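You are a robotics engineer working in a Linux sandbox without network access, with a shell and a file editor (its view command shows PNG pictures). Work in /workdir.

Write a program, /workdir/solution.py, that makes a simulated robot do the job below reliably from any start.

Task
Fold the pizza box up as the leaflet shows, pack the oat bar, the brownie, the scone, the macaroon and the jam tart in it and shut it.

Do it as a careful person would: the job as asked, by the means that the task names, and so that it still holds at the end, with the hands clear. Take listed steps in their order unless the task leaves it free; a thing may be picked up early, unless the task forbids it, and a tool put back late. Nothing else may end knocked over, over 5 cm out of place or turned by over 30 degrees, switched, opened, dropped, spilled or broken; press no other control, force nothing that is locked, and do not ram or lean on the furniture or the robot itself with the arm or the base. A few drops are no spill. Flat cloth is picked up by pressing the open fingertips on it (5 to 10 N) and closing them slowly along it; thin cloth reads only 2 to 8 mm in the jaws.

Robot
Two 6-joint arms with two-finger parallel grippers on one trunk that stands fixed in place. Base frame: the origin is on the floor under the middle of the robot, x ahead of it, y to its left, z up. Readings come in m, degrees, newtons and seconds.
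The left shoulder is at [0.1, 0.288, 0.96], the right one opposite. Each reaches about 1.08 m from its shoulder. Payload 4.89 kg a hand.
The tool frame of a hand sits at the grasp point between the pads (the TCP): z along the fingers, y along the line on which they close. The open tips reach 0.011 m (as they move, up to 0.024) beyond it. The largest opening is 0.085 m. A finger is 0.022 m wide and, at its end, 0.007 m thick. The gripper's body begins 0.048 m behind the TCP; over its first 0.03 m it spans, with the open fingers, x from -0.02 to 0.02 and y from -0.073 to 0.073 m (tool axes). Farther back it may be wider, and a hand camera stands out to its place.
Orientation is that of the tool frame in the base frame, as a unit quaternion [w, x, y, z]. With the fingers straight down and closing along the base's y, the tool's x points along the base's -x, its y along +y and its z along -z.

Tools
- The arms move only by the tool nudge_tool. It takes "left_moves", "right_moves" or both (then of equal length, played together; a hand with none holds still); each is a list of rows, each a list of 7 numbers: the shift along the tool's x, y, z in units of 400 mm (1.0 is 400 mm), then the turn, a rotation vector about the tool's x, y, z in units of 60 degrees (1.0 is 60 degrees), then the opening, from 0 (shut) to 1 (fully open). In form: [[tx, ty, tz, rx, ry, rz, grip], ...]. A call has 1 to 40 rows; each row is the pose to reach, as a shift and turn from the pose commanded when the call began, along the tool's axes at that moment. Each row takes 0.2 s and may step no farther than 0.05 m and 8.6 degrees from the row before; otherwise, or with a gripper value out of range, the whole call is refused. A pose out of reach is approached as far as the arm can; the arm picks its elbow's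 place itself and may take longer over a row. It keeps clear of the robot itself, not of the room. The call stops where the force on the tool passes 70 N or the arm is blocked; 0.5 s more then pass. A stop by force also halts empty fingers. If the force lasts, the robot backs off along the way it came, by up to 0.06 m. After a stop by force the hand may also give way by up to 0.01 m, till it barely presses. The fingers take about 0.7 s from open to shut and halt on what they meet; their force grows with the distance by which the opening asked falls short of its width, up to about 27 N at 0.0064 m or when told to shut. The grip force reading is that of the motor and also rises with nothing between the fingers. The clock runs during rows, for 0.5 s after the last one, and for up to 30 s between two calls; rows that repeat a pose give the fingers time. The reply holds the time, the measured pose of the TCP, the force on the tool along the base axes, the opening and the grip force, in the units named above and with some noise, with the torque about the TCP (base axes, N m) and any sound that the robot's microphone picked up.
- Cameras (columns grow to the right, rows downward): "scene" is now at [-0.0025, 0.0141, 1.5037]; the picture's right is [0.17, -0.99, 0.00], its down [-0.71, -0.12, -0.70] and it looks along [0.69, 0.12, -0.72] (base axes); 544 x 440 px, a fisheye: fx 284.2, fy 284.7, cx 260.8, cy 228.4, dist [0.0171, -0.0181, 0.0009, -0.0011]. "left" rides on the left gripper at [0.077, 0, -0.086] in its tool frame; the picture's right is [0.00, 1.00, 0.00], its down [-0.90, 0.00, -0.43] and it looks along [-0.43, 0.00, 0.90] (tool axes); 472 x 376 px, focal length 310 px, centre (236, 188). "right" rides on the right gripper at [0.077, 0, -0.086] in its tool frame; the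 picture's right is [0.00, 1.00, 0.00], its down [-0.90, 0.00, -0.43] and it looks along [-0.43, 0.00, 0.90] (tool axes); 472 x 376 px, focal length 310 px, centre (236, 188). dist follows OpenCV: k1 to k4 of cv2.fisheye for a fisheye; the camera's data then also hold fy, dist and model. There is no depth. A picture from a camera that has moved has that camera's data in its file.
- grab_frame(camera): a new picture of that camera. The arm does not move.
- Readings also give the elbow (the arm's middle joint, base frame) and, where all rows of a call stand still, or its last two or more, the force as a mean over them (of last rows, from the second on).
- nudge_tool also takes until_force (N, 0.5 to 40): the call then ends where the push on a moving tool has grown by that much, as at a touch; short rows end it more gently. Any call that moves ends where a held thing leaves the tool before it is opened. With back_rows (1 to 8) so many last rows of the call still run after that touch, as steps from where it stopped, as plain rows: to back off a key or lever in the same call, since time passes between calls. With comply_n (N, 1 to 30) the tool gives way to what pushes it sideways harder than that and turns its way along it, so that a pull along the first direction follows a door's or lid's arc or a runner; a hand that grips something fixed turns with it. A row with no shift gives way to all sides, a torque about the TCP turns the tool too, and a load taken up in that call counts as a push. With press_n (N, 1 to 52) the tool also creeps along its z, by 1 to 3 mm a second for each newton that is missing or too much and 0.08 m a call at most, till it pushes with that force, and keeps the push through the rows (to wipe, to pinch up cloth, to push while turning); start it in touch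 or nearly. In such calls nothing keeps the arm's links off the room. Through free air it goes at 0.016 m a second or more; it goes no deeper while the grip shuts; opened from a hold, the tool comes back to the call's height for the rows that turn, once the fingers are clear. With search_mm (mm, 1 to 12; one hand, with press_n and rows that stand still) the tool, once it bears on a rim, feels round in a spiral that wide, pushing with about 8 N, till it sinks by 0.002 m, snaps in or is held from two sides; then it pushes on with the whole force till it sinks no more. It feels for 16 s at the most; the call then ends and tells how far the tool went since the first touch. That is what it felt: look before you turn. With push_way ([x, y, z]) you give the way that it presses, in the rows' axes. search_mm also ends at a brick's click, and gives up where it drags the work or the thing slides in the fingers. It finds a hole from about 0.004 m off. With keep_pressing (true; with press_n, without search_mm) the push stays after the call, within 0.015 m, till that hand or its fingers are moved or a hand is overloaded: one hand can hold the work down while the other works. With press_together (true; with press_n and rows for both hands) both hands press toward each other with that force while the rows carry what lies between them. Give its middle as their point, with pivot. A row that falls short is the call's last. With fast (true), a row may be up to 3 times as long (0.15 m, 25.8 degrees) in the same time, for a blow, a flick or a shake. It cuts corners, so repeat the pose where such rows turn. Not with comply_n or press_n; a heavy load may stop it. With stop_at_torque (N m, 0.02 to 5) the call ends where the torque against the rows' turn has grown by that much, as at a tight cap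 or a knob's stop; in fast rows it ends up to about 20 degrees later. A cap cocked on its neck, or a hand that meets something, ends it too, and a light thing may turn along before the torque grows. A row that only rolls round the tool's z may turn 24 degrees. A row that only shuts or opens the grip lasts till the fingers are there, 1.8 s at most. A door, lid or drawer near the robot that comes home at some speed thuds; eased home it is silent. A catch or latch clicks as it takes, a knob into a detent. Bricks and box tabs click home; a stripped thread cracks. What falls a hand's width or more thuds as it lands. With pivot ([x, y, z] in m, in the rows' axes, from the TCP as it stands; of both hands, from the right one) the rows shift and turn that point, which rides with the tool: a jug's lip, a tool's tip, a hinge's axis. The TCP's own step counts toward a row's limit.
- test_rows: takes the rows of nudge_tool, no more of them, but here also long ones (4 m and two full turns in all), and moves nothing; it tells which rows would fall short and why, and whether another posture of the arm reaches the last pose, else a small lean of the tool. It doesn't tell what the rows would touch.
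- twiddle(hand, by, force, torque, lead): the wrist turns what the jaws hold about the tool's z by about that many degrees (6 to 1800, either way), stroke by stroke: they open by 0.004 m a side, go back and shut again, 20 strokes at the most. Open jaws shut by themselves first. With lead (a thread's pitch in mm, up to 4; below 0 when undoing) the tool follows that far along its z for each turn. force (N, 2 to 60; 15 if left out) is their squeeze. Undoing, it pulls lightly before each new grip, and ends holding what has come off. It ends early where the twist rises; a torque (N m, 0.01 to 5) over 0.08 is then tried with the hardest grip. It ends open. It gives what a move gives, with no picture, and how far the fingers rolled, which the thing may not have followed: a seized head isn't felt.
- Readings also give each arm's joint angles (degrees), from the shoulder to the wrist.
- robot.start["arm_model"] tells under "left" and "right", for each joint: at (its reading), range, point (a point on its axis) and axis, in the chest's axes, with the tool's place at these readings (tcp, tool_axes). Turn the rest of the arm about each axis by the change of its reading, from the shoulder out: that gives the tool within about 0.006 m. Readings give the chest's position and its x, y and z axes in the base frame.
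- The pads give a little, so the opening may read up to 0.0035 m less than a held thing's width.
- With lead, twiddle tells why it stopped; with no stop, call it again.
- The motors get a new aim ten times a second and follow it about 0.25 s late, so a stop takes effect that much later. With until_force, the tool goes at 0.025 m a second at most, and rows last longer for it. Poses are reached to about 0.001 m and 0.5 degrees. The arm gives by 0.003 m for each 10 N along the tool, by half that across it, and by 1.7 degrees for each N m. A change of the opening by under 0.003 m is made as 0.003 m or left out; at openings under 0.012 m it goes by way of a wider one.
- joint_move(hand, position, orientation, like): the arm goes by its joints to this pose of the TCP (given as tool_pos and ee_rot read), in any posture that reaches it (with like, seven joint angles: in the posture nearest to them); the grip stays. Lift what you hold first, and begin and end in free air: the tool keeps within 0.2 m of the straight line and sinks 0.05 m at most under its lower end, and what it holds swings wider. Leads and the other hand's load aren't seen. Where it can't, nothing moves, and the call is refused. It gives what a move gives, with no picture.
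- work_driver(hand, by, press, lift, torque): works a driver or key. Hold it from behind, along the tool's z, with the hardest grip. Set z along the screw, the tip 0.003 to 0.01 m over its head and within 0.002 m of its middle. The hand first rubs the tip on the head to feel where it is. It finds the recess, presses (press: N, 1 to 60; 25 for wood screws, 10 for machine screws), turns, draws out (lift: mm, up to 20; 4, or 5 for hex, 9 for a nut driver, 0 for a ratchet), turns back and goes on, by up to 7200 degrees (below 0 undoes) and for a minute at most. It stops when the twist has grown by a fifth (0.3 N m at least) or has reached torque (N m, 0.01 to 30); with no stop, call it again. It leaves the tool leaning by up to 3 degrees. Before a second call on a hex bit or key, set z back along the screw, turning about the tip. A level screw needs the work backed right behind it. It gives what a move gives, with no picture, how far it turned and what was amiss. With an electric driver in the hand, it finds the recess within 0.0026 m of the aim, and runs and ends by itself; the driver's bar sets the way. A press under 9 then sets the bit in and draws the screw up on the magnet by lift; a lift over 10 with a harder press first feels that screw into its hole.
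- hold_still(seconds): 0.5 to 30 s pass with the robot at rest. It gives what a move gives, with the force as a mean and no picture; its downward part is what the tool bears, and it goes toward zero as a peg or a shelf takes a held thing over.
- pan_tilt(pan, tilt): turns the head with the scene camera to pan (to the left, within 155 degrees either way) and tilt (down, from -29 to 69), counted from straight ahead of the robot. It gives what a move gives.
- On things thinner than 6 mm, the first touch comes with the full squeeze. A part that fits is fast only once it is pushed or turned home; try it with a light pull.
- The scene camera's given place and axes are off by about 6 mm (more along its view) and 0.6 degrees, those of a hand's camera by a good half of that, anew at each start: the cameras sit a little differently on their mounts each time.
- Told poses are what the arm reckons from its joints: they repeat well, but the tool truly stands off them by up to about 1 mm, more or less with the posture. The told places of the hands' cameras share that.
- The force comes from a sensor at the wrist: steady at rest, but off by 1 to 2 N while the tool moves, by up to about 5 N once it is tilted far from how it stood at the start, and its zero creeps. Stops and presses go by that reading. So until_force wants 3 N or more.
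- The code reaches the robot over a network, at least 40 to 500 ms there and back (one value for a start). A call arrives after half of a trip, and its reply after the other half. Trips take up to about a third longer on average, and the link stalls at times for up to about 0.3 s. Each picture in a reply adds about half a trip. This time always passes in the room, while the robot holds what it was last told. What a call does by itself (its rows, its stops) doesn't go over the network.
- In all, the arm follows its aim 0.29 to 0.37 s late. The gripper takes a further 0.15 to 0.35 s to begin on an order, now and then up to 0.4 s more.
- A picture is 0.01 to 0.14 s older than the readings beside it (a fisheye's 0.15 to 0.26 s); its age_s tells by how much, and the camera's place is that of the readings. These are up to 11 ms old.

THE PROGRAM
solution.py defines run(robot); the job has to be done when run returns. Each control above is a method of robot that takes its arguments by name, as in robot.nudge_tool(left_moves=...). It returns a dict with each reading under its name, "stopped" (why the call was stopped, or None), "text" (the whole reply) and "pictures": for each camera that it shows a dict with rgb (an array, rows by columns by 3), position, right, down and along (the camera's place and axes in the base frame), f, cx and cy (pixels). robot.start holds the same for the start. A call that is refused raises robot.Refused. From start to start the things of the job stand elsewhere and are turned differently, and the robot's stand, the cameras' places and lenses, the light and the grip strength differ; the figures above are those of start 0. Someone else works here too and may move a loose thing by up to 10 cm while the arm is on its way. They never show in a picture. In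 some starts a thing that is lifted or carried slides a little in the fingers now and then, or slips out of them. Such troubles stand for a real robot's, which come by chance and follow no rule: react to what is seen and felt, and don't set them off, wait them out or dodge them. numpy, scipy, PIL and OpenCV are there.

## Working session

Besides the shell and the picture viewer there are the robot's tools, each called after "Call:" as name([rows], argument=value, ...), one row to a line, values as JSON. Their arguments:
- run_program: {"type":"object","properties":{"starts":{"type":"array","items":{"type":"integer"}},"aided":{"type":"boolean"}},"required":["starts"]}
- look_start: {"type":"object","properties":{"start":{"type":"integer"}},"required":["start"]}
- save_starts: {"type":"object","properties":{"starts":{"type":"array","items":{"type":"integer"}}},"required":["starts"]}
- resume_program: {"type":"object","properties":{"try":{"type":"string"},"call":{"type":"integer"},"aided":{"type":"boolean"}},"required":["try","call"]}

Start 0 reads:
t: 0.0
left_tool_pos: [0.4079, 0.384, 1.0527]
left_ee_rot: [0.0, 0.0, 1.0, 0.0]
left_force: [0.0, 0.0, 0.0]
left_moment: [0.0, 0.0, 0.0]
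left_gripper_width: 0.0851
left_finger_force: 0.0
left_joint angles: [-16.7, -22.8, 0.0, 121.2, 98.4, 90.0, -16.6]
left_elbow: [-0.0961, 0.366, 1.3521]
right_tool_pos: [0.5605, 0.002, 1.0307]
right_ee_rot: [0.001, 0.0, 1.0, 0.0]
right_force: [0.0, 0.0, 0.0]
right_moment: [0.0, 0.0, 0.0]
right_gripper_width: 0.0851
right_finger_force: 0.3
right_joint angles: [28.3, 21.7, 0.0, 80.4, 102.1, 90.0, 28.3]
right_elbow: [0.1951, -0.3391, 1.3551]
chest position: [-0.0001, -0.0, 0.96]
chest axes: [[1.0, 0.0, 0.0], [0.0, 1.0, 0.0], [0.0, 0.0, 1.0]]
head pan, tilt: [9.6, 45.8]
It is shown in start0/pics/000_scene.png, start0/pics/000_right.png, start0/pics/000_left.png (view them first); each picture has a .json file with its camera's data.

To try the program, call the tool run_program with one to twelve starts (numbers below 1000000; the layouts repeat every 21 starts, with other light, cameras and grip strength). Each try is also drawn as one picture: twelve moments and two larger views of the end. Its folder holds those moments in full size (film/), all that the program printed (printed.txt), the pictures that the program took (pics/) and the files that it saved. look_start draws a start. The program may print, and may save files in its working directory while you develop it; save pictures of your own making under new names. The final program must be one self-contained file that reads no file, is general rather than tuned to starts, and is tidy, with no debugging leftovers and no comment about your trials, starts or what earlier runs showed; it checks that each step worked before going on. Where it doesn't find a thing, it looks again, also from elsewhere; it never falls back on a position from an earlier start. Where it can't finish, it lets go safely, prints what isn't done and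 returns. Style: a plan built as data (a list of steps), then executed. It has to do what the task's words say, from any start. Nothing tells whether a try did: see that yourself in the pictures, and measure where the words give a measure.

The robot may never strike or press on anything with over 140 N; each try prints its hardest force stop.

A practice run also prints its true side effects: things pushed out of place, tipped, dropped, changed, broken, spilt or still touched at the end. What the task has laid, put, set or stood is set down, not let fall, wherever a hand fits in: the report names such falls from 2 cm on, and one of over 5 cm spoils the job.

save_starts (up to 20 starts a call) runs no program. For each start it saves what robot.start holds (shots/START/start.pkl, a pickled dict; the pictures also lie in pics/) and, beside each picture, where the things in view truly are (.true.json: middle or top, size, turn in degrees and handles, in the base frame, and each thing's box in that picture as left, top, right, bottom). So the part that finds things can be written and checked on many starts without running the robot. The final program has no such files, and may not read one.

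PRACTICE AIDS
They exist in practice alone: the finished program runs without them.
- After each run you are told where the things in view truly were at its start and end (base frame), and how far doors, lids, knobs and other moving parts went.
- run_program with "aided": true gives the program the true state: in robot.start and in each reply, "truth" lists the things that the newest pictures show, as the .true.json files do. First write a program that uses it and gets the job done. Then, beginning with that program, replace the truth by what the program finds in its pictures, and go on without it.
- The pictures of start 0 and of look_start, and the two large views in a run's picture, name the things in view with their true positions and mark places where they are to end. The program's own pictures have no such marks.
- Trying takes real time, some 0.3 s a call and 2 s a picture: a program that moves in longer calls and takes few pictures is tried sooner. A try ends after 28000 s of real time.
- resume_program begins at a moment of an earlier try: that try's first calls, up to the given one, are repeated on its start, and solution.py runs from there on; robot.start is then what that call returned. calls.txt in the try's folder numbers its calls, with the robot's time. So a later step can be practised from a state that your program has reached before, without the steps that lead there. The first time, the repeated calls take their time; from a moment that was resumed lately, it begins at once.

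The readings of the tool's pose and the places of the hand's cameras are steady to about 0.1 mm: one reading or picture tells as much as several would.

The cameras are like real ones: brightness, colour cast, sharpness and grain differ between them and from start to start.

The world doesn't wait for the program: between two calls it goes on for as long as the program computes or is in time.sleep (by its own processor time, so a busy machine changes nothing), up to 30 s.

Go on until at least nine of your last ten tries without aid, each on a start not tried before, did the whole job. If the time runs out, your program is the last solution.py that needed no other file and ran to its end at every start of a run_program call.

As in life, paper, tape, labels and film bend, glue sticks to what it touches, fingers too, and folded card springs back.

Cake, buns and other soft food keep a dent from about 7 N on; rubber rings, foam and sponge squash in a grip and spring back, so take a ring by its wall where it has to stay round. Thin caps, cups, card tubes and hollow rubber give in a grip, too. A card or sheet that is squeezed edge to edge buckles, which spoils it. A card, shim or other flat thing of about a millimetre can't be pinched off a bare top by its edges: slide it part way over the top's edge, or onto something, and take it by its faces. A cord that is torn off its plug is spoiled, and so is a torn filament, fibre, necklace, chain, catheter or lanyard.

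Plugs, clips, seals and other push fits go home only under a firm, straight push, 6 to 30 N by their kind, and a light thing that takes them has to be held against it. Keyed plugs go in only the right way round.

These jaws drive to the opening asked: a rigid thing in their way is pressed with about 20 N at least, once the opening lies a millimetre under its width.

```bash
cd /workdir; ls -laR . | head -50; cat start0/pics/*.json; nproc; free -g; python3 -c "import sys,cv2,scipy,numpy;print(sys.version,cv2.__version__,scipy.__version__,numpy.__version__)"; pip list 2>/dev/null
```

```text
.:
total 16
drwxr-xr-x  4 agent agent 4096 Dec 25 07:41 .
drwxr-xr-x 22 root  root  4096 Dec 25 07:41 ..
drwxr-xr-x  2 agent agent 4096 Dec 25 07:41 pics
drwxr-xr-x  3 agent agent 4096 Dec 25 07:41 start0

./pics:
total 8
drwxr-xr-x 2 agent agent 4096 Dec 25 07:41 .
drwxr-xr-x 4 agent agent 4096 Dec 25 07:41 ..

./start0:
total 12
drwxr-xr-x 3 agent agent 4096 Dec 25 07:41 .
drwxr-xr-x 4 agent agent 4096 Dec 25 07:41 ..
drwxr-xr-x 2 agent agent 4096 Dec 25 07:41 pics

./start0/pics:
total 824
drwxr-xr-x 2 agent agent   4096 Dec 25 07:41 .
drwxr-xr-x 3 agent agent   4096 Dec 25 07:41 ..
-rw-r--r-- 1 agent agent    195 Jan  1  1970 000_left.json
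-rw-r--r-- 1 agent agent 259529 Jan  1  1970 000_left.png
-rw-r--r-- 1 agent agent    193 Jan  1  1970 000_right.json
-rw-r--r-- 1 agent agent 205436 Jan  1  1970 000_right.png
-rw-r--r-- 1 agent agent    273 Jan  1  1970 000_scene.json
-rw-r--r-- 1 agent agent 350220 Jan  1  1970 000_scene.png
{"position": [0.3303, 0.3833, 1.139], "right": [-0.0016, 1.0, -0.0001], "down": [0.9026, 0.0015, 0.4305], "along": [0.4305, 0.0005, -0.9026], "f": 309.6, "cx": 236.0, "cy": 188.0, "age_s": 0.122}{"position": [0.4847, 0.0019, 1.1176], "right": [-0.0013, 1.0, 0.0002], "down": [0.9021, 0.001, 0.4316], "along": [0.4316, 0.0007, -0.9021], "f": 309.6, "cx": 236.0, "cy": 188.0, "age_s": 0.12}{"position": [-0.0025, 0.0141, 1.5037], "right": [0.1666, -0.986, 0.0], "down": [-0.7073, -0.1195, -0.6968], "along": [0.687, 0.1161, -0.7173], "f": 284.2, "cx": 260.8, "cy": 228.4, "fy": 284.7, "dist": [0.0171, -0.0181, 0.0009, -0.0011], "model": "fisheye", "age_s": 0.24}2
               total        used        free      shared  buff/cache   available
Mem:               3           0           3           0           0           3
Swap:              0           0           0
3.13.15 (main, Aug  5 2026, 12:25:43) [GCC 15.3.0] 4.12.0 1.16.1 2.3.5
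```

View /workdir/start0/pics/000_scene.png

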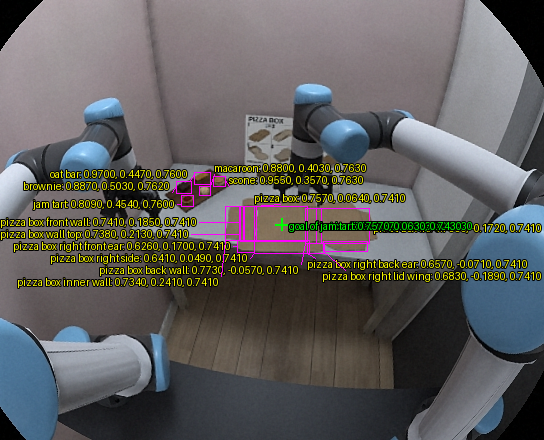

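View /workdir/start0/pics/000_right.png

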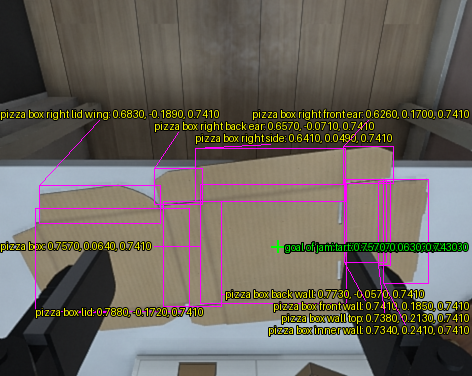

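View /workdir/start0/pics/000_left.png

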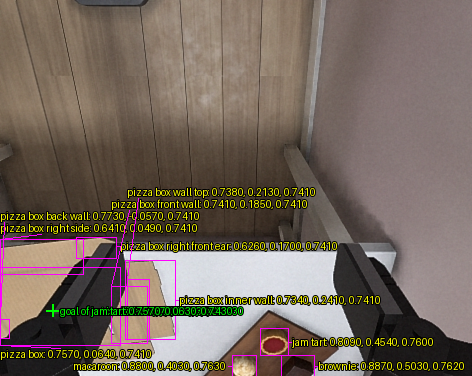

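Call:
save_starts(starts=[0,1,2,3,4,5,6,7,8,9,10,11,12,13,14,15,16,17,18,19])

```text
shots/0: start.pkl, pics/000_scene.true.json, pics/000_right.true.json, pics/000_left.true.json
shots/1: start.pkl, pics/000_scene.true.json, pics/000_right.true.json, pics/000_left.true.json
shots/2: start.pkl, pics/000_scene.true.json, pics/000_right.true.json, pics/000_left.true.json
shots/3: start.pkl, pics/000_scene.true.json, pics/000_right.true.json, pics/000_left.true.json
shots/4: start.pkl, pics/000_scene.true.json, pics/000_right.true.json, pics/000_left.true.json
shots/5: start.pkl, pics/000_scene.true.json, pics/000_right.true.json, pics/000_left.true.json
shots/6: start.pkl, pics/000_scene.true.json, pics/000_right.true.json, pics/000_left.true.json
shots/7: start.pkl, pics/000_scene.true.json, pics/000_right.true.json, pics/000_left.true.json
shots/8: start.pkl, pics/000_scene.true.json, pics/000_right.true.json, pics/000_left.true.json
shots/9: start.pkl, pics/000_scene.true.json, pics/000_right.true.json, pics/000_left.true.json
shots/10: start.pkl, pics/000_scene.true.json, pics/000_right.true.json, pics/000_left.true.json
shots/11: start.pkl, pics/000_scene.true.json, pics/000_right.true.json, pics/000_left.true.json
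shots/12: start.pkl, pics/000_scene.true.json, pics/000_right.true.json, pics/000_left.true.json
shots/13: start.pkl, pics/000_scene.true.json, pics/000_right.true.json, pics/000_left.true.json
shots/14: start.pkl, pics/000_scene.true.json, pics/000_right.true.json, pics/000_left.true.json
shots/15: start.pkl, pics/000_scene.true.json, pics/000_right.true.json, pics/000_left.true.json
shots/16: start.pkl, pics/000_scene.true.json, pics/000_right.true.json, pics/000_left.true.json
shots/17: start.pkl, pics/000_scene.true.json, pics/000_right.true.json, pics/000_left.true.json
shots/18: start.pkl, pics/000_scene.true.json, pics/000_right.true.json, pics/000_left.true.json
shots/19: start.pkl, pics/000_scene.true.json, pics/000_right.true.json, pics/000_left.true.json
```

Call:
look_start(start=1)

```text
t: 0.0
left_tool_pos: [0.5297, 0.4194, 0.9768]
left_ee_rot: [0.0, 0.0, 1.0, 0.0]
left_force: [0.0, 0.0, 0.0]
left_moment: [0.0, 0.0, 0.0]
left_gripper_width: 0.0852
left_finger_force: 0.1
left_joint angles: [-16.5, -0.7, 0.0, 115.8, 115.0, 90.0, -16.5]
left_elbow: [0.0571, 0.4121, 1.3852]
right_tool_pos: [0.5598, -0.0249, 0.992]
right_ee_rot: [0.0, 0.001, 1.0, 0.0]
right_force: [0.0, 0.0, 0.0]
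right_moment: [0.0, 0.0, 0.0]
right_gripper_width: 0.0852
right_finger_force: 0.0
right_joint angles: [26.2, 20.8, 0.0, 87.5, 108.3, 90.0, 26.2]
right_elbow: [0.192, -0.347, 1.3571]
chest position: [-0.0001, -0.0001, 0.96]
chest axes: [[1.0, -0.0004, 0.0], [0.0004, 1.0, 0.0], [0.0, 0.0, 1.0]]
head pan, tilt: [17.7, 46.5]
pictures: runs/002_start1/pics/000_scene.png, runs/002_start1/pics/000_right.png, runs/002_start1/pics/000_left.png
```

Call:
save_starts(starts=[20,21,22,23,24,25,26,27,28,29,30,31,32,33,34,35,36,37,38,39])

```text
shots/20: start.pkl, pics/000_scene.true.json, pics/000_right.true.json, pics/000_left.true.json
shots/21: start.pkl, pics/000_scene.true.json, pics/000_right.true.json, pics/000_left.true.json
shots/22: start.pkl, pics/000_scene.true.json, pics/000_right.true.json, pics/000_left.true.json
shots/23: start.pkl, pics/000_scene.true.json, pics/000_right.true.json, pics/000_left.true.json
shots/24: start.pkl, pics/000_scene.true.json, pics/000_right.true.json, pics/000_left.true.json
shots/25: start.pkl, pics/000_scene.true.json, pics/000_right.true.json, pics/000_left.true.json
shots/26: start.pkl, pics/000_scene.true.json, pics/000_right.true.json, pics/000_left.true.json
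shots/27: start.pkl, pics/000_scene.true.json, pics/000_right.true.json, pics/000_left.true.json
shots/28: start.pkl, pics/000_scene.true.json, pics/000_right.true.json, pics/000_left.true.json
shots/29: start.pkl, pics/000_scene.true.json, pics/000_right.true.json, pics/000_left.true.json
shots/30: start.pkl, pics/000_scene.true.json, pics/000_right.true.json, pics/000_left.true.json
shots/31: start.pkl, pics/000_scene.true.json, pics/000_right.true.json, pics/000_left.true.json
shots/32: start.pkl, pics/000_scene.true.json, pics/000_right.true.json, pics/000_left.true.json
shots/33: start.pkl, pics/000_scene.true.json, pics/000_right.true.json, pics/000_left.true.json
shots/34: start.pkl, pics/000_scene.true.json, pics/000_right.true.json, pics/000_left.true.json
shots/35: start.pkl, pics/000_scene.true.json, pics/000_right.true.json, pics/000_left.true.json
shots/36: start.pkl, pics/000_scene.true.json, pics/000_right.true.json, pics/000_left.true.json
shots/37: start.pkl, pics/000_scene.true.json, pics/000_right.true.json, pics/000_left.true.json
shots/38: start.pkl, pics/000_scene.true.json, pics/000_right.true.json, pics/000_left.true.json
shots/39: start.pkl, pics/000_scene.true.json, pics/000_right.true.json, pics/000_left.true.json
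```

```bash
cd /workdir; ls shots/0 shots/0/pics; cat shots/0/pics/000_scene.true.json; python3 -c "
import pickle,pprint
s=pickle.load(open('shots/0/start.pkl','rb'))
for k,v in s.items():
    if k=='pictures':
        for c,d in v.items(): print(c,{a:(b if a!='rgb' else b.shape) for a,b in d.items()})
    else: print(k); pprint.pprint(v,width=200)
"
```

```text
shots/0:
pics
start.pkl

shots/0/pics:
000_left.json
000_left.png
000_left.true.json
000_right.json
000_right.png
000_right.true.json
000_scene.json
000_scene.png
000_scene.true.json
{"time_s": 0.0, "things": [{"name": "pizza box", "centre": [0.757, 0.064, 0.741], "size": [0.183, 0.193, 0.003], "yaw": -173.0, "tilt": 0, "foot_top_z": [0.74, 0.743], "box": [254, 206, 307, 241]}, {"name": "oat bar", "centre": [0.97, 0.447, 0.76], "size": [0.066, 0.036, 0.02], "yaw": -38.0, "tilt": 0, "foot_top_z": [0.75, 0.77], "box": [194, 172, 210, 184]}, {"name": "pizza box inside", "top": [0.757, 0.063, 0.743], "size": [0.156, 0.156], "yaw": -173.0}, {"name": "brownie", "centre": [0.887, 0.503, 0.762], "size": [0.046, 0.046, 0.024], "yaw": -118.0, "tilt": 0, "foot_top_z": [0.75, 0.774], "box": [176, 181, 191, 193]}, {"name": "scone", "centre": [0.955, 0.357, 0.763], "size": [0.05, 0.051, 0.025], "yaw": -104.0, "tilt": 0, "foot_top_z": [0.75, 0.775], "box": [213, 176, 225, 186]}, {"name": "macaroon", "centre": [0.88, 0.403, 0.763], "size": [0.044, 0.044, 0.026], "yaw": 146.0, "tilt": 0, "foot_top_z": [0.75, 0.776], "box": [199, 186, 210, 195]}, {"name": "jam tart", "centre": [0.809, 0.454, 0.76], "size": [0.049, 0.049, 0.02], "yaw": 146.0, "tilt": 0, "foot_top_z": [0.75, 0.769], "box": [181, 195, 193, 206]}, {"name": "pizza box right side", "centre": [0.641, 0.049, 0.741], "moves": "turns", "axis": [-0.13, 0.99, 0.0], "pivot":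 [0.666, 0.052, 0.741], "now": 0.0, "shut_open": [90.0, 0.0], "box": [254, 240, 309, 253]}, {"name": "pizza box right back ear", "centre": [0.657, -0.071, 0.741], "handles": [[0.664, -0.092, 0.741]], "moves": "turns", "axis": [-0.99, -0.13, 0.0], "pivot": [0.653, -0.043, 0.741], "now": 0.0, "shut_open": [90.0, 0.0], "box": [307, 243, 324, 253]}, {"name": "pizza box right front ear", "centre": [0.626, 0.17, 0.741], "handles": [[0.627, 0.194, 0.741]], "moves": "turns", "axis": [0.99, 0.13, 0.0], "pivot": [0.629, 0.141, 0.741], "now": -0.0, "shut_open": [90.0, 0.0], "box": [237, 240, 254, 252]}, {"name": "pizza box back wall", "centre": [0.773, -0.057, 0.741], "moves": "turns", "axis": [-0.99, -0.13, 0.0], "pivot": [0.77, -0.032, 0.741], "now": -0.0, "shut_open": [90.0, 0.0], "box": [305, 208, 321, 243]}, {"name": "pizza box right lid wing", "centre": [0.683, -0.189, 0.741], "handles": [[0.67, -0.202, 0.741]], "moves": "turns", "axis": [-0.13, 0.99, 0.0], "pivot": [0.702, -0.183, 0.741], "now": 0.0, "shut_open": [90.0, 0.0], "box": [323, 241, 367, 251]}, {"name": "pizza box front wall", "centre": [0.741, 0.185, 0.741], "moves": "turns", "axis": [0.99, 0.13, 0.0], "pivot": [0.745, 0.16, 0.741], "now": -0.0, "shut_open": [90.0, 0.0], "box": [240, 206, 256, 241]}, {"name": "pizza box wall top", "centre": [0.738, 0.213, 0.741], "moves": "turns", "axis": [0.99, 0.13, 0.0], "pivot": [0.738, 0.21, 0.741], "now": -0.0, "shut_open": [90.0, 0.0], "box": [239, 206, 244, 240]}, {"name": "pizza box lid", "centre": [0.788, -0.172, 0.741], "moves": "turns", "axis": [-0.99, -0.13, 0.0], "pivot": [0.776, -0.081, 0.741], "now": 0.0, "shut_open": [90.0, 0.0], "box": [316, 208, 369, 243]}, {"name": "pizza box inner wall", "centre": [0.734, 0.241, 0.741], "handles": [[0.732, 0.257, 0.741]], "moves":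 "turns", "axis": [0.99, 0.13, 0.0], "pivot": [0.737, 0.216, 0.741], "now": 0.0, "shut_open": [90.0, 0.0], "box": [225, 206, 243, 240]}]}stopped
None
text
('t: 0.0\n'
 'left_tool_pos: [0.4079, 0.384, 1.0527]\n'
 'left_ee_rot: [0.0, 0.0, 1.0, 0.0]\n'
 'left_force: [0.0, 0.0, 0.0]\n'
 'left_moment: [0.0, 0.0, 0.0]\n'
 'left_gripper_width: 0.0851\n'
 'left_finger_force: 0.0\n'
 'left_joint angles: [-16.7, -22.8, 0.0, 121.2, 98.4, 90.0, -16.6]\n'
 'left_elbow: [-0.0961, 0.366, 1.3521]\n'
 'right_tool_pos: [0.5605, 0.002, 1.0307]\n'
 'right_ee_rot: [0.001, 0.0, 1.0, 0.0]\n'
 'right_force: [0.0, 0.0, 0.0]\n'
 'right_moment: [0.0, 0.0, 0.0]\n'
 'right_gripper_width: 0.0851\n'
 'right_finger_force: 0.3\n'
 'right_joint angles: [28.3, 21.7, 0.0, 80.4, 102.1, 90.0, 28.3]\n'
 'right_elbow: [0.1951, -0.3391, 1.3551]\n'
 'chest position: [-0.0001, -0.0, 0.96]\n'
 'chest axes: [[1.0, 0.0, 0.0], [0.0, 1.0, 0.0], [0.0, 0.0, 1.0]]\n'
 'head pan, tilt: [9.6, 45.8]')
t
0.0
left_tool_pos
[0.4079, 0.384, 1.0527]
left_ee_rot
[0.0, 0.0, 1.0, 0.0]
left_force
[0.0, 0.0, 0.0]
left_moment
[0.0, 0.0, 0.0]
left_gripper_width
0.0851
left_finger_force
0.0
left_joint angles
[-16.7, -22.8, 0.0, 121.2, 98.4, 90.0, -16.6]
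left_elbow
[-0.0961, 0.366, 1.3521]
right_tool_pos
[0.5605, 0.002, 1.0307]
right_ee_rot
[0.001, 0.0, 1.0, 0.0]
right_force
[0.0, 0.0, 0.0]
right_moment
[0.0, 0.0, 0.0]
right_gripper_width
0.0851
right_finger_force
0.3
right_joint angles
[28.3, 21.7, 0.0, 80.4, 102.1, 90.0, 28.3]
right_elbow
[0.1951, -0.3391, 1.3551]
chest position
[-0.0001, -0.0, 0.96]
chest axes
[[1.0, 0.0, 0.0], [0.0, 1.0, 0.0], [0.0, 0.0, 1.0]]
head pan, tilt
[9.6, 45.8]
scene {'position': array([-0.0025,  0.0141,  1.5037]), 'right': array([ 0.1666, -0.986 ,  0.    ]), 'down': array([-0.7073, -0.1195, -0.6968]), 'along': array([ 0.687 ,  0.1161, -0.7173]), 'f': 284.2, 'cx': 260.8, 'cy': 228.4, 'fy': 284.7, 'dist': array([ 0.0171, -0.0181,  0.0009, -0.0011]), 'model': 'fisheye', 'age_s': 0.24, 'rgb': (440, 544, 3)}
right {'position': array([0.4847, 0.0019, 1.1176]), 'right': array([-1.3e-03,  1.0e+00,  2.0e-04]), 'down': array([0.9021, 0.001 , 0.4316]), 'along': array([ 4.316e-01,  7.000e-04, -9.021e-01]), 'f': 309.6, 'cx': 236.0, 'cy': 188.0, 'age_s': 0.12, 'rgb': (376, 472, 3)}
left {'position': array([0.3303, 0.3833, 1.139 ]), 'right': array([-1.6e-03,  1.0e+00, -1.0e-04]), 'down': array([0.9026, 0.0015, 0.4305]), 'along': array([ 4.305e-01,  5.000e-04, -9.026e-01]), 'f': 309.6, 'cx': 236.0, 'cy': 188.0, 'age_s': 0.122, 'rgb': (376, 472, 3)}
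arm_model
{'left': {'at': [-16.65, -22.79, 0.0, 121.16, 98.36, 89.97, -16.62],
          'axis': [[0.0, 0.0, -1.0], [-0.2866, 0.9581, 0.0], [0.0, 0.0, 0.0], [-0.2866, 0.9581, 0.0], [0.2866, -0.9581, 0.0], [0.9581, 0.2866, -0.0003], [0.0001, 0.0005, 1.0]],
          'point': [[0.06, 0.42, 0.0], [0.0996, 0.2878, 0.0], [0.0996, 0.2878, 0.0], [-0.0957, 0.3661, 0.3918], [0.2759, 0.4773, 0.3347], [0.3123, 0.3556, 0.3347], [0.408, 0.3842, 0.2347]],
          'range': [[-170.0, 170.0], [-95.0, 112.0], [0.0, 0.0], [2.0, 164.0], [-66.0, 273.0], [-170.0, 170.0], [-175.0, 175.0]],
          'slides': [False, False, False, False, False, False, False],
          'tcp': [0.408, 0.3841, 0.0927],
          'tool_axes': [[-1.0, -0.0005, 0.0001], [-0.0005, 1.0, -0.0005], [-0.0001, -0.0005, -1.0]]},
 'right': {'at': [28.33, 21.73, 0.0, 80.37, 102.14, 90.02, 28.31],
           'axis': [[0.0, 0.0, 1.0], [-0.4745, 0.8803, 0.0], [0.0, 0.0, 0.0], [-0.4745, 0.8803, 0.0], [0.4745, -0.8803, 0.0], [-0.8803, -0.4745, -0.0008], [0.0009, 0.0001, -1.0]],
           'point': [[0.06, -0.42, 0.0], [-0.0055, -0.2985, 0.0], [-0.0055, -0.2985, 0.0], [0.1952, -0.3392, 0.3948], [0.5326, -0.1573, 0.3127], [0.4723, -0.0455, 0.3127], [0.5604, 0.0019, 0.2127]],
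           'range': [[-170.0, 170.0], [-95.0, 112.0], [0.0, 0.0], [2.0, 164.0], [-66.0, 273.0], [-170.0, 170.0], [-175.0, 175.0]],
           'slides': [False, False, False, False, False, False, False],
           'tcp': [0.5606, 0.002, 0.0707],
           'tool_axes': [[-1.0, -0.0003, -0.0009], [-0.0003, 1.0, 0.0001], [0.0009, 0.0001, -1.0]]}}
```

```bash
cd /workdir; mkdir -p tools view; cat > tools/sum.py <<'E'
import json,pickle,numpy as np
for i in range(40):
    T={}
    for c in ['scene','left','right']:
        for t in json.load(open(f'shots/{i}/pics/000_{c}.true.json'))['things']: T[t['name']]=t
    b=T['pizza box']
    s=pickle.load(open(f'shots/{i}/start.pkl','rb'))
    print(i,b['centre'],b['size'],b['yaw'],T['pizza box inside']['size'],s['left_tool_pos'],s['right_tool_pos'], s['text'].split('\n')[-1])
    print('    ',[(k,v['centre'],v['size']) for k,v in T.items() if not k.startswith('pizza')])
E
python3 tools/sum.py
python3 - <<'E'
from PIL import Image
W=Image.new('RGB',(544*4,440*3))
for i in range(12):
    W.paste(Image.open(f'/workdir/shots/{i}/pics/000_scene.png'),(544*(i%4),440*(i//4)))
W.save('/workdir/view/a.png')
W=Image.new('RGB',(544*3,440*3))
for i in range(9):
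    W.paste(Image.open(f'/workdir/shots/{i+12}/pics/000_scene.png'),(544*(i%3),440*(i//3)))
W.save('/workdir/view/b.png')
E
```

```text
0 [0.757, 0.064, 0.741] [0.183, 0.193, 0.003] -173.0 [0.156, 0.156] [0.4079, 0.384, 1.0527] [0.5605, 0.002, 1.0307] head pan, tilt: [9.6, 45.8]
     [('oat bar', [0.97, 0.447, 0.76], [0.066, 0.036, 0.02]), ('brownie', [0.887, 0.503, 0.762], [0.046, 0.046, 0.024]), ('scone', [0.955, 0.357, 0.763], [0.05, 0.051, 0.025]), ('macaroon', [0.88, 0.403, 0.763], [0.044, 0.044, 0.026]), ('jam tart', [0.809, 0.454, 0.76], [0.049, 0.049, 0.02])]
1 [0.714, 0.07, 0.741] [0.183, 0.193, 0.003] -179.0 [0.156, 0.156] [0.5297, 0.4194, 0.9768] [0.5598, -0.0249, 0.992] head pan, tilt: [17.7, 46.5]
     [('oat bar', [0.871, 0.449, 0.76], [0.066, 0.036, 0.02]), ('brownie', [0.773, 0.471, 0.762], [0.046, 0.046, 0.024]), ('scone', [0.889, 0.36, 0.763], [0.05, 0.051, 0.025]), ('macaroon', [0.803, 0.376, 0.763], [0.044, 0.044, 0.026]), ('jam tart', [0.717, 0.397, 0.76], [0.049, 0.049, 0.02])]
2 [0.767, 0.078, 0.741] [0.183, 0.193, 0.003] 171.0 [0.156, 0.156] [0.4725, 0.4417, 0.9788] [0.5598, -0.0315, 0.9908] head pan, tilt: [-7.7, 28.9]
     [('oat bar', [0.858, 0.36, 0.76], [0.066, 0.036, 0.02]), ('brownie', [0.948, 0.404, 0.762], [0.046, 0.046, 0.024]), ('scone', [0.787, 0.418, 0.763], [0.05, 0.051, 0.025]), ('macaroon', [0.865, 0.459, 0.763], [0.044, 0.044, 0.026]), ('jam tart', [0.945, 0.496, 0.76], [0.049, 0.049, 0.02])]
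3 [0.628, -0.379, 0.741] [0.183, 0.193, 0.003] 150.0 [0.156, 0.156] [0.5485, 0.1149, 0.9745] [0.5847, -0.3965, 1.0117] head pan, tilt: [-2.1, 24.4]
     [('oat bar', [0.933, -0.173, 0.76], [0.066, 0.036, 0.02]), ('brownie', [1.001, -0.1, 0.762], [0.046, 0.046, 0.024]), ('scone', [0.847, -0.145, 0.763], [0.05, 0.051, 0.025]), ('macaroon', [0.904, -0.078, 0.763], [0.044, 0.044, 0.026]), ('jam tart', [0.965, -0.015, 0.76], [0.049, 0.049, 0.02]), ('leaflet', [0.817, -0.581, 0.888], [0.42, 0.115, 0.296])]
4 [0.792, 0.004, 0.741] [0.183, 0.193, 0.003] 173.0 [0.156, 0.156] [0.4416, 0.345, 1.0692] [0.5854, -0.0984, 1.0161] head pan, tilt: [7.5, 41.9]
     [('oat bar', [0.842, 0.466, 0.76], [0.066, 0.036, 0.02]), ('brownie', [0.829, 0.367, 0.762], [0.046, 0.046, 0.024]), ('scone', [0.929, 0.494, 0.763], [0.05, 0.051, 0.025]), ('macaroon', [0.921, 0.406, 0.763], [0.044, 0.044, 0.026]), ('jam tart', [0.908, 0.319, 0.76], [0.049, 0.049, 0.02])]
5 [0.785, 0.035, 0.741] [0.183, 0.193, 0.003] -175.0 [0.156, 0.156] [0.5047, 0.5026, 1.0798] [0.597, -0.0806, 1.0126] head pan, tilt: [7.1, 39.0]
     [('oat bar', [0.769, 0.463, 0.76], [0.066, 0.036, 0.02]), ('brownie', [0.836, 0.389, 0.762], [0.046, 0.046, 0.024]), ('scone', [0.805, 0.547, 0.763], [0.05, 0.051, 0.025]), ('macaroon', [0.866, 0.484, 0.763], [0.044, 0.044, 0.026]), ('jam tart', [0.924, 0.417, 0.76], [0.049, 0.049, 0.02])]
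6 [0.774, 0.055, 0.741] [0.183, 0.193, 0.003] 178.0 [0.156, 0.156] [0.5635, 0.4518, 0.9739] [0.5558, -0.0738, 1.0651] head pan, tilt: [12.8, 42.6]
     [('oat bar', [0.85, 0.407, 0.76], [0.066, 0.036, 0.02]), ('brownie', [0.928, 0.47, 0.762], [0.046, 0.046, 0.024]), ('scone', [0.768, 0.449, 0.763], [0.05, 0.051, 0.025]), ('macaroon', [0.835, 0.506, 0.763], [0.044, 0.044, 0.026]), ('jam tart', [0.905, 0.559, 0.76], [0.049, 0.049, 0.02]), ('serving board', [0.863, 0.471, 0.745], [0.165, 0.26, 0.01])]
7 [0.724, 0.024, 0.741] [0.183, 0.193, 0.003] 174.0 [0.156, 0.156] [0.397, 0.3961, 1.0622] [0.5605, -0.0049, 1.0688] head pan, tilt: [15.6, 43.9]
     [('oat bar', [0.874, 0.427, 0.76], [0.066, 0.036, 0.02]), ('brownie', [0.783, 0.469, 0.762], [0.046, 0.046, 0.024]), ('scone', [0.874, 0.335, 0.763], [0.05, 0.051, 0.025]), ('macaroon', [0.792, 0.37, 0.763], [0.044, 0.044, 0.026]), ('jam tart', [0.713, 0.408, 0.76], [0.049, 0.049, 0.02])]
8 [0.749, 0.087, 0.741] [0.183, 0.193, 0.003] -174.0 [0.156, 0.156] [0.5465, 0.5031, 0.9988] [0.5598, -0.0112, 1.0247] head pan, tilt: [11.9, 42.2]
     [('oat bar', [0.867, 0.519, 0.76], [0.066, 0.036, 0.02]), ('brownie', [0.8, 0.444, 0.762], [0.046, 0.046, 0.024]), ('scone', [0.954, 0.492, 0.763], [0.05, 0.051, 0.025]), ('macaroon', [0.897, 0.424, 0.763], [0.044, 0.044, 0.026]), ('jam tart', [0.837, 0.36, 0.76], [0.049, 0.049, 0.02]), ('serving board', [0.865, 0.454, 0.745], [0.165, 0.26, 0.01])]
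9 [0.778, 0.022, 0.741] [0.183, 0.193, 0.003] 168.0 [0.156, 0.156] [0.4789, 0.4346, 0.987] [0.5561, -0.0694, 1.0524] head pan, tilt: [15.4, 42.7]
     [('oat bar', [0.845, 0.451, 0.76], [0.066, 0.036, 0.02]), ('brownie', [0.799, 0.362, 0.762], [0.046, 0.046, 0.024]), ('scone', [0.936, 0.448, 0.763], [0.05, 0.051, 0.025]), ('macaroon', [0.899, 0.368, 0.763], [0.044, 0.044, 0.026]), ('jam tart', [0.857, 0.29, 0.76], [0.049, 0.049, 0.02])]
10 [0.763, 0.003, 0.741] [0.183, 0.193, 0.003] -180.0 [0.156, 0.156] [0.486, 0.3666, 1.0523] [0.5531, -0.0904, 1.0659] head pan, tilt: [15.4, 44.0]
     [('oat bar', [0.866, 0.435, 0.76], [0.066, 0.036, 0.02]), ('brownie', [0.769, 0.458, 0.762], [0.046, 0.046, 0.024]), ('scone', [0.883, 0.345, 0.763], [0.05, 0.051, 0.025]), ('macaroon', [0.797, 0.363, 0.763], [0.044, 0.044, 0.026]), ('jam tart', [0.712, 0.386, 0.76], [0.049, 0.049, 0.02]), ('serving board', [0.807, 0.406, 0.745], [0.165, 0.26, 0.01])]
11 [0.83, -0.023, 0.741] [0.183, 0.193, 0.003] 155.0 [0.156, 0.156] [0.5494, 0.384, 0.9991] [0.5561, -0.0684, 1.0541] head pan, tilt: [-11.1, 32.9]
     [('oat bar', [0.935, 0.373, 0.76], [0.066, 0.036, 0.02]), ('brownie', [0.876, 0.454, 0.762], [0.046, 0.046, 0.024]), ('scone', [0.89, 0.293, 0.763], [0.05, 0.051, 0.025]), ('macaroon', [0.836, 0.363, 0.763], [0.044, 0.044, 0.026]), ('jam tart', [0.786, 0.435, 0.76], [0.049, 0.049, 0.02]), ('serving board', [0.871, 0.389, 0.745], [0.165, 0.26, 0.01])]
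12 [0.725, 0.065, 0.741] [0.183, 0.193, 0.003] -165.0 [0.156, 0.156] [0.4954, 0.4696, 1.0508] [0.5594, -0.0232, 1.0486] head pan, tilt: [20.8, 49.6]
     [('oat bar', [0.728, 0.333, 0.76], [0.066, 0.036, 0.02]), ('brownie', [0.822, 0.366, 0.762], [0.046, 0.046, 0.024]), ('scone', [0.665, 0.398, 0.763], [0.05, 0.051, 0.025]), ('macaroon', [0.746, 0.43, 0.763], [0.044, 0.044, 0.026]), ('jam tart', [0.83, 0.458, 0.76], [0.049, 0.049, 0.02]), ('serving board', [0.761, 0.389, 0.745], [0.165, 0.26, 0.01])]
13 [0.731, 0.084, 0.741] [0.183, 0.193, 0.003] 179.0 [0.156, 0.156] [0.4424, 0.4713, 1.0441] [0.5597, 0.0213, 1.0242] head pan, tilt: [21.7, 22.7]
     [('oat bar', [0.824, 0.495, 0.76], [0.066, 0.036, 0.02]), ('brownie', [0.737, 0.544, 0.762], [0.046, 0.046, 0.024]), ('scone', [0.816, 0.404, 0.763], [0.05, 0.051, 0.025]), ('macaroon', [0.738, 0.444, 0.763], [0.044, 0.044, 0.026]), ('jam tart', [0.663, 0.49, 0.76], [0.049, 0.049, 0.02])]
14 [0.574, -0.533, 0.741] [0.183, 0.193, 0.003] 137.0 [0.156, 0.156] [0.6393, -0.0176, 0.9985] [0.466, -0.4738, 0.9807] head pan, tilt: [-22.7, 46.5]
     [('oat bar', [0.806, -0.198, 0.76], [0.066, 0.036, 0.02]), ('brownie', [0.774, -0.293, 0.762], [0.046, 0.046, 0.024]), ('scone', [0.897, -0.19, 0.763], [0.05, 0.051, 0.025]), ('macaroon', [0.871, -0.274, 0.763], [0.044, 0.044, 0.026]), ('jam tart', [0.841, -0.356, 0.76], [0.049, 0.049, 0.02]), ('leaflet', [0.69, -0.7, 0.888], [0.42, 0.115, 0.296])]
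15 [0.763, 0.099, 0.741] [0.183, 0.193, 0.003] 179.0 [0.156, 0.156] [0.4195, 0.3716, 1.0412] [0.5583, -0.0484, 0.9989] head pan, tilt: [19.8, 19.3]
     [('oat bar', [0.929, 0.438, 0.76], [0.066, 0.036, 0.02]), ('brownie', [0.83, 0.431, 0.762], [0.046, 0.046, 0.024]), ('scone', [0.973, 0.358, 0.763], [0.05, 0.051, 0.025]), ('macaroon', [0.886, 0.349, 0.763], [0.044, 0.044, 0.026]), ('jam tart', [0.798, 0.345, 0.76], [0.049, 0.049, 0.02])]
16 [0.711, -0.38, 0.741] [0.183, 0.193, 0.003] 134.0 [0.156, 0.156] [0.5478, 0.1169, 1.0767] [0.6565, -0.4136, 1.0455] head pan, tilt: [-24.2, 27.5]
     [('oat bar', [0.955, -0.181, 0.76], [0.066, 0.036, 0.02]), ('brownie', [1.007, -0.096, 0.762], [0.046, 0.046, 0.024]), ('scone', [0.864, -0.171, 0.763], [0.05, 0.051, 0.025]), ('macaroon', [0.908, -0.094, 0.763], [0.044, 0.044, 0.026]), ('jam tart', [0.955, -0.02, 0.76], [0.049, 0.049, 0.02]), ('leaflet', [0.823, -0.568, 0.888], [0.42, 0.115, 0.296])]
17 [0.75, 0.065, 0.741] [0.183, 0.193, 0.003] -179.0 [0.156, 0.156] [0.4128, 0.4602, 1.0053] [0.5597, -0.0026, 1.073] head pan, tilt: [13.1, 43.5]
     [('oat bar', [0.905, 0.374, 0.76], [0.066, 0.036, 0.02]), ('brownie', [0.974, 0.446, 0.762], [0.046, 0.046, 0.024]), ('scone', [0.818, 0.404, 0.763], [0.05, 0.051, 0.025]), ('macaroon', [0.877, 0.469, 0.763], [0.044, 0.044, 0.026]), ('jam tart', [0.939, 0.532, 0.76], [0.049, 0.049, 0.02])]
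18 [0.773, 0.007, 0.741] [0.183, 0.193, 0.003] 179.0 [0.156, 0.156] [0.4732, 0.4736, 1.0094] [0.5597, 0.0272, 1.0632] head pan, tilt: [9.2, 40.2]
     [('oat bar', [0.881, 0.526, 0.76], [0.066, 0.036, 0.02]), ('brownie', [0.877, 0.426, 0.762], [0.046, 0.046, 0.024]), ('scone', [0.965, 0.561, 0.763], [0.05, 0.051, 0.025]), ('macaroon', [0.965, 0.473, 0.763], [0.044, 0.044, 0.026]), ('jam tart', [0.96, 0.385, 0.76], [0.049, 0.049, 0.02])]
19 [0.765, 0.054, 0.741] [0.183, 0.193, 0.003] -173.0 [0.156, 0.156] [0.5194, 0.4476, 1.0444] [0.5591, -0.0399, 1.0513] head pan, tilt: [20.0, 44.2]
     [('oat bar', [0.885, 0.515, 0.76], [0.066, 0.036, 0.02]), ('brownie', [0.815, 0.444, 0.762], [0.046, 0.046, 0.024]), ('scone', [0.971, 0.484, 0.763], [0.05, 0.051, 0.025]), ('macaroon', [0.911, 0.419, 0.763], [0.044, 0.044, 0.026]), ('jam tart', [0.848, 0.358, 0.76], [0.049, 0.049, 0.02])]
20 [0.631, -0.38, 0.741] [0.183, 0.193, 0.003] 142.0 [0.156, 0.156] [0.555, 0.078, 1.071] [0.6467, -0.4793, 1.0164] head pan, tilt: [-36.0, 49.7]
     [('oat bar', [0.858, -0.182, 0.76], [0.066, 0.036, 0.02]), ('brownie', [0.947, -0.228, 0.762], [0.046, 0.046, 0.024]), ('scone', [0.862, -0.091, 0.763], [0.05, 0.051, 0.025]), ('macaroon', [0.942, -0.128, 0.763], [0.044, 0.044, 0.026]), ('jam tart', [1.019, -0.17, 0.76], [0.049, 0.049, 0.02]), ('leaflet', [0.752, -0.639, 0.888], [0.42, 0.115, 0.296])]
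21 [0.757, 0.064, 0.741] [0.183, 0.193, 0.003] -173.0 [0.156, 0.156] [0.4455, 0.4697, 1.0461] [0.5574, -0.0566, 1.0432] head pan, tilt: [11.3, 42.5]
     [('oat bar', [0.97, 0.446, 0.76], [0.066, 0.036, 0.02]), ('brownie', [0.887, 0.502, 0.762], [0.046, 0.046, 0.024]), ('scone', [0.955, 0.356, 0.763], [0.05, 0.051, 0.025]), ('macaroon', [0.881, 0.403, 0.763], [0.044, 0.044, 0.026]), ('jam tart', [0.809, 0.454, 0.76], [0.049, 0.049, 0.02])]
22 [0.714, 0.07, 0.741] [0.183, 0.193, 0.003] -179.0 [0.156, 0.156] [0.5137, 0.4271, 0.9905] [0.605, -0.0605, 0.9993] head pan, tilt: [15.9, 44.1]
     [('oat bar', [0.871, 0.449, 0.76], [0.066, 0.036, 0.02]), ('brownie', [0.773, 0.471, 0.762], [0.046, 0.046, 0.024]), ('scone', [0.889, 0.36, 0.763], [0.05, 0.051, 0.025]), ('macaroon', [0.803, 0.376, 0.763], [0.044, 0.044, 0.026]), ('jam tart', [0.717, 0.397, 0.76], [0.049, 0.049, 0.02])]
23 [0.767, 0.078, 0.741] [0.183, 0.193, 0.003] 171.0 [0.156, 0.156] [0.5476, 0.4439, 1.0464] [0.5564, -0.063, 1.0491] head pan, tilt: [14.0, 41.4]
     [('oat bar', [0.858, 0.36, 0.76], [0.066, 0.036, 0.02]), ('brownie', [0.948, 0.404, 0.762], [0.046, 0.046, 0.024]), ('scone', [0.787, 0.417, 0.763], [0.05, 0.051, 0.025]), ('macaroon', [0.865, 0.459, 0.763], [0.044, 0.044, 0.026]), ('jam tart', [0.945, 0.496, 0.76], [0.049, 0.049, 0.02])]
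24 [0.628, -0.379, 0.741] [0.183, 0.193, 0.003] 150.0 [0.156, 0.156] [0.6267, 0.1186, 0.9746] [0.5195, -0.4216, 0.9802] head pan, tilt: [-40.9, 36.2]
     [('oat bar', [0.933, -0.173, 0.76], [0.066, 0.036, 0.02]), ('brownie', [1.001, -0.1, 0.762], [0.046, 0.046, 0.024]), ('scone', [0.847, -0.145, 0.763], [0.05, 0.051, 0.025]), ('macaroon', [0.904, -0.078, 0.763], [0.044, 0.044, 0.026]), ('jam tart', [0.965, -0.015, 0.76], [0.049, 0.049, 0.02])]
25 [0.792, 0.004, 0.741] [0.183, 0.193, 0.003] 173.0 [0.156, 0.156] [0.4267, 0.3638, 1.0725] [0.557, -0.0617, 1.0509] head pan, tilt: [12.2, 41.0]
     [('oat bar', [0.842, 0.466, 0.76], [0.066, 0.036, 0.02]), ('brownie', [0.829, 0.367, 0.762], [0.046, 0.046, 0.024]), ('scone', [0.929, 0.494, 0.763], [0.05, 0.051, 0.025]), ('macaroon', [0.921, 0.406, 0.763], [0.044, 0.044, 0.026]), ('jam tart', [0.908, 0.319, 0.76], [0.049, 0.049, 0.02])]
26 [0.785, 0.035, 0.741] [0.183, 0.193, 0.003] -175.0 [0.156, 0.156] [0.508, 0.4005, 0.9935] [0.5607, -0.0137, 1.0546] head pan, tilt: [12.6, 41.8]
     [('oat bar', [0.769, 0.463, 0.76], [0.066, 0.036, 0.02]), ('brownie', [0.836, 0.389, 0.762], [0.046, 0.046, 0.024]), ('scone', [0.805, 0.547, 0.763], [0.05, 0.051, 0.025]), ('macaroon', [0.866, 0.484, 0.763], [0.044, 0.044, 0.026]), ('jam tart', [0.924, 0.417, 0.76], [0.049, 0.049, 0.02]), ('serving board', [0.834, 0.454, 0.745], [0.165, 0.26, 0.01])]
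27 [0.774, 0.055, 0.741] [0.183, 0.193, 0.003] 178.0 [0.156, 0.156] [0.5721, 0.4979, 1.0023] [0.558, -0.0525, 1.0291] head pan, tilt: [10.2, 43.5]
     [('oat bar', [0.85, 0.407, 0.76], [0.066, 0.036, 0.02]), ('brownie', [0.928, 0.47, 0.762], [0.046, 0.046, 0.024]), ('scone', [0.768, 0.449, 0.763], [0.05, 0.051, 0.025]), ('macaroon', [0.835, 0.506, 0.763], [0.044, 0.044, 0.026]), ('jam tart', [0.905, 0.559, 0.76], [0.049, 0.049, 0.02]), ('serving board', [0.863, 0.471, 0.745], [0.165, 0.26, 0.01])]
28 [0.724, 0.024, 0.741] [0.183, 0.193, 0.003] 174.0 [0.156, 0.156] [0.4524, 0.3952, 1.0585] [0.5595, -0.0322, 1.0377] head pan, tilt: [18.9, 49.2]
     [('oat bar', [0.874, 0.427, 0.76], [0.066, 0.036, 0.02]), ('brownie', [0.783, 0.469, 0.762], [0.046, 0.046, 0.024]), ('scone', [0.874, 0.335, 0.763], [0.05, 0.051, 0.025]), ('macaroon', [0.792, 0.37, 0.763], [0.044, 0.044, 0.026]), ('jam tart', [0.713, 0.408, 0.76], [0.049, 0.049, 0.02])]
29 [0.749, 0.086, 0.741] [0.183, 0.193, 0.003] -174.0 [0.156, 0.156] [0.5124, 0.4563, 1.0491] [0.5599, 0.0171, 1.0638] head pan, tilt: [-10.1, 46.7]
     [('oat bar', [0.867, 0.519, 0.76], [0.066, 0.036, 0.02]), ('brownie', [0.8, 0.444, 0.762], [0.046, 0.046, 0.024]), ('scone', [0.954, 0.492, 0.763], [0.05, 0.051, 0.025]), ('macaroon', [0.898, 0.424, 0.763], [0.044, 0.044, 0.026]), ('jam tart', [0.837, 0.36, 0.76], [0.049, 0.049, 0.02])]
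30 [0.778, 0.022, 0.741] [0.183, 0.193, 0.003] 168.0 [0.156, 0.156] [0.4098, 0.3825, 1.0536] [0.5567, -0.064, 1.0198] head pan, tilt: [10.9, 43.0]
     [('oat bar', [0.845, 0.451, 0.76], [0.066, 0.036, 0.02]), ('brownie', [0.799, 0.362, 0.762], [0.046, 0.046, 0.024]), ('scone', [0.936, 0.448, 0.763], [0.05, 0.051, 0.025]), ('macaroon', [0.899, 0.368, 0.763], [0.044, 0.044, 0.026]), ('jam tart', [0.857, 0.29, 0.76], [0.049, 0.049, 0.02])]
31 [0.763, 0.003, 0.741] [0.183, 0.193, 0.003] -180.0 [0.156, 0.156] [0.6406, 0.4769, 1.0746] [0.5531, -0.0892, 0.9989] head pan, tilt: [22.5, 23.7]
     [('oat bar', [0.866, 0.435, 0.76], [0.066, 0.036, 0.02]), ('brownie', [0.769, 0.458, 0.762], [0.046, 0.046, 0.024]), ('scone', [0.883, 0.345, 0.763], [0.05, 0.051, 0.025]), ('macaroon', [0.797, 0.363, 0.763], [0.044, 0.044, 0.026]), ('jam tart', [0.712, 0.386, 0.76], [0.049, 0.049, 0.02]), ('serving board', [0.807, 0.406, 0.745], [0.165, 0.26, 0.01])]
32 [0.83, -0.023, 0.741] [0.183, 0.193, 0.003] 155.0 [0.156, 0.156] [0.4632, 0.4049, 1.0595] [0.6078, -0.1379, 1.0049] head pan, tilt: [13.4, 44.2]
     [('oat bar', [0.935, 0.373, 0.76], [0.066, 0.036, 0.02]), ('brownie', [0.876, 0.454, 0.762], [0.046, 0.046, 0.024]), ('scone', [0.89, 0.293, 0.763], [0.05, 0.051, 0.025]), ('macaroon', [0.836, 0.363, 0.763], [0.044, 0.044, 0.026]), ('jam tart', [0.786, 0.435, 0.76], [0.049, 0.049, 0.02])]
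33 [0.725, 0.065, 0.741] [0.183, 0.193, 0.003] -165.0 [0.156, 0.156] [0.4465, 0.5161, 1.0616] [0.5595, -0.0338, 0.9762] head pan, tilt: [12.1, 44.4]
     [('oat bar', [0.728, 0.333, 0.76], [0.066, 0.036, 0.02]), ('brownie', [0.822, 0.366, 0.762], [0.046, 0.046, 0.024]), ('scone', [0.665, 0.398, 0.763], [0.05, 0.051, 0.025]), ('macaroon', [0.746, 0.43, 0.763], [0.044, 0.044, 0.026]), ('jam tart', [0.83, 0.458, 0.76], [0.049, 0.049, 0.02])]
34 [0.731, 0.084, 0.741] [0.183, 0.193, 0.003] 179.0 [0.156, 0.156] [0.422, 0.503, 1.0498] [0.473, 0.0324, 1.0807] head pan, tilt: [11.9, 48.4]
     [('oat bar', [0.824, 0.495, 0.76], [0.066, 0.036, 0.02]), ('brownie', [0.737, 0.544, 0.762], [0.046, 0.046, 0.024]), ('scone', [0.816, 0.404, 0.763], [0.05, 0.051, 0.025]), ('macaroon', [0.738, 0.444, 0.763], [0.044, 0.044, 0.026]), ('jam tart', [0.663, 0.49, 0.76], [0.049, 0.049, 0.02])]
35 [0.574, -0.533, 0.741] [0.183, 0.193, 0.003] 137.0 [0.156, 0.156] [0.5596, 0.0256, 0.9915] [0.4723, -0.5049, 1.0317] head pan, tilt: [-22.3, 47.3]
     [('oat bar', [0.806, -0.198, 0.76], [0.066, 0.036, 0.02]), ('brownie', [0.774, -0.293, 0.762], [0.046, 0.046, 0.024]), ('scone', [0.897, -0.19, 0.763], [0.05, 0.051, 0.025]), ('macaroon', [0.871, -0.274, 0.763], [0.044, 0.044, 0.026]), ('jam tart', [0.841, -0.356, 0.76], [0.049, 0.049, 0.02]), ('leaflet', [0.69, -0.7, 0.888], [0.42, 0.115, 0.296])]
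36 [0.763, 0.099, 0.741] [0.183, 0.193, 0.003] 179.0 [0.156, 0.156] [0.4916, 0.4215, 1.0021] [0.5606, 0.0138, 1.0069] head pan, tilt: [-12.2, 61.1]
     [('oat bar', [0.929, 0.439, 0.76], [0.066, 0.036, 0.02]), ('brownie', [0.83, 0.432, 0.762], [0.046, 0.046, 0.024]), ('scone', [0.973, 0.359, 0.763], [0.05, 0.051, 0.025]), ('macaroon', [0.886, 0.349, 0.763], [0.044, 0.044, 0.026]), ('jam tart', [0.798, 0.345, 0.76], [0.049, 0.049, 0.02])]
37 [0.711, -0.38, 0.741] [0.183, 0.193, 0.003] 134.0 [0.156, 0.156] [0.6566, 0.1674, 1.0137] [0.6338, -0.4008, 0.9777] head pan, tilt: [-19.5, 52.9]
     [('oat bar', [0.955, -0.181, 0.76], [0.066, 0.036, 0.02]), ('brownie', [1.007, -0.096, 0.762], [0.046, 0.046, 0.024]), ('scone', [0.864, -0.171, 0.763], [0.05, 0.051, 0.025]), ('macaroon', [0.908, -0.094, 0.763], [0.044, 0.044, 0.026]), ('jam tart', [0.955, -0.02, 0.76], [0.049, 0.049, 0.02]), ('leaflet', [0.823, -0.568, 0.888], [0.42, 0.115, 0.296])]
38 [0.75, 0.066, 0.741] [0.183, 0.193, 0.003] -179.0 [0.156, 0.156] [0.4389, 0.4757, 1.0146] [0.5606, 0.0003, 1.0249] head pan, tilt: [13.9, 41.9]
     [('oat bar', [0.904, 0.374, 0.76], [0.066, 0.036, 0.02]), ('brownie', [0.973, 0.447, 0.762], [0.046, 0.046, 0.024]), ('scone', [0.818, 0.404, 0.763], [0.05, 0.051, 0.025]), ('macaroon', [0.877, 0.47, 0.763], [0.044, 0.044, 0.026]), ('jam tart', [0.939, 0.532, 0.76], [0.049, 0.049, 0.02])]
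39 [0.773, 0.007, 0.741] [0.183, 0.193, 0.003] 179.0 [0.156, 0.156] [0.4556, 0.5157, 0.9845] [0.601, -0.062, 0.9885] head pan, tilt: [-0.4, 53.3]
     [('oat bar', [0.881, 0.526, 0.76], [0.066, 0.036, 0.02]), ('brownie', [0.877, 0.426, 0.762], [0.046, 0.046, 0.024]), ('scone', [0.965, 0.561, 0.763], [0.05, 0.051, 0.025]), ('macaroon', [0.965, 0.473, 0.763], [0.044, 0.044, 0.026]), ('jam tart', [0.96, 0.385, 0.76], [0.049, 0.049, 0.02])]
```

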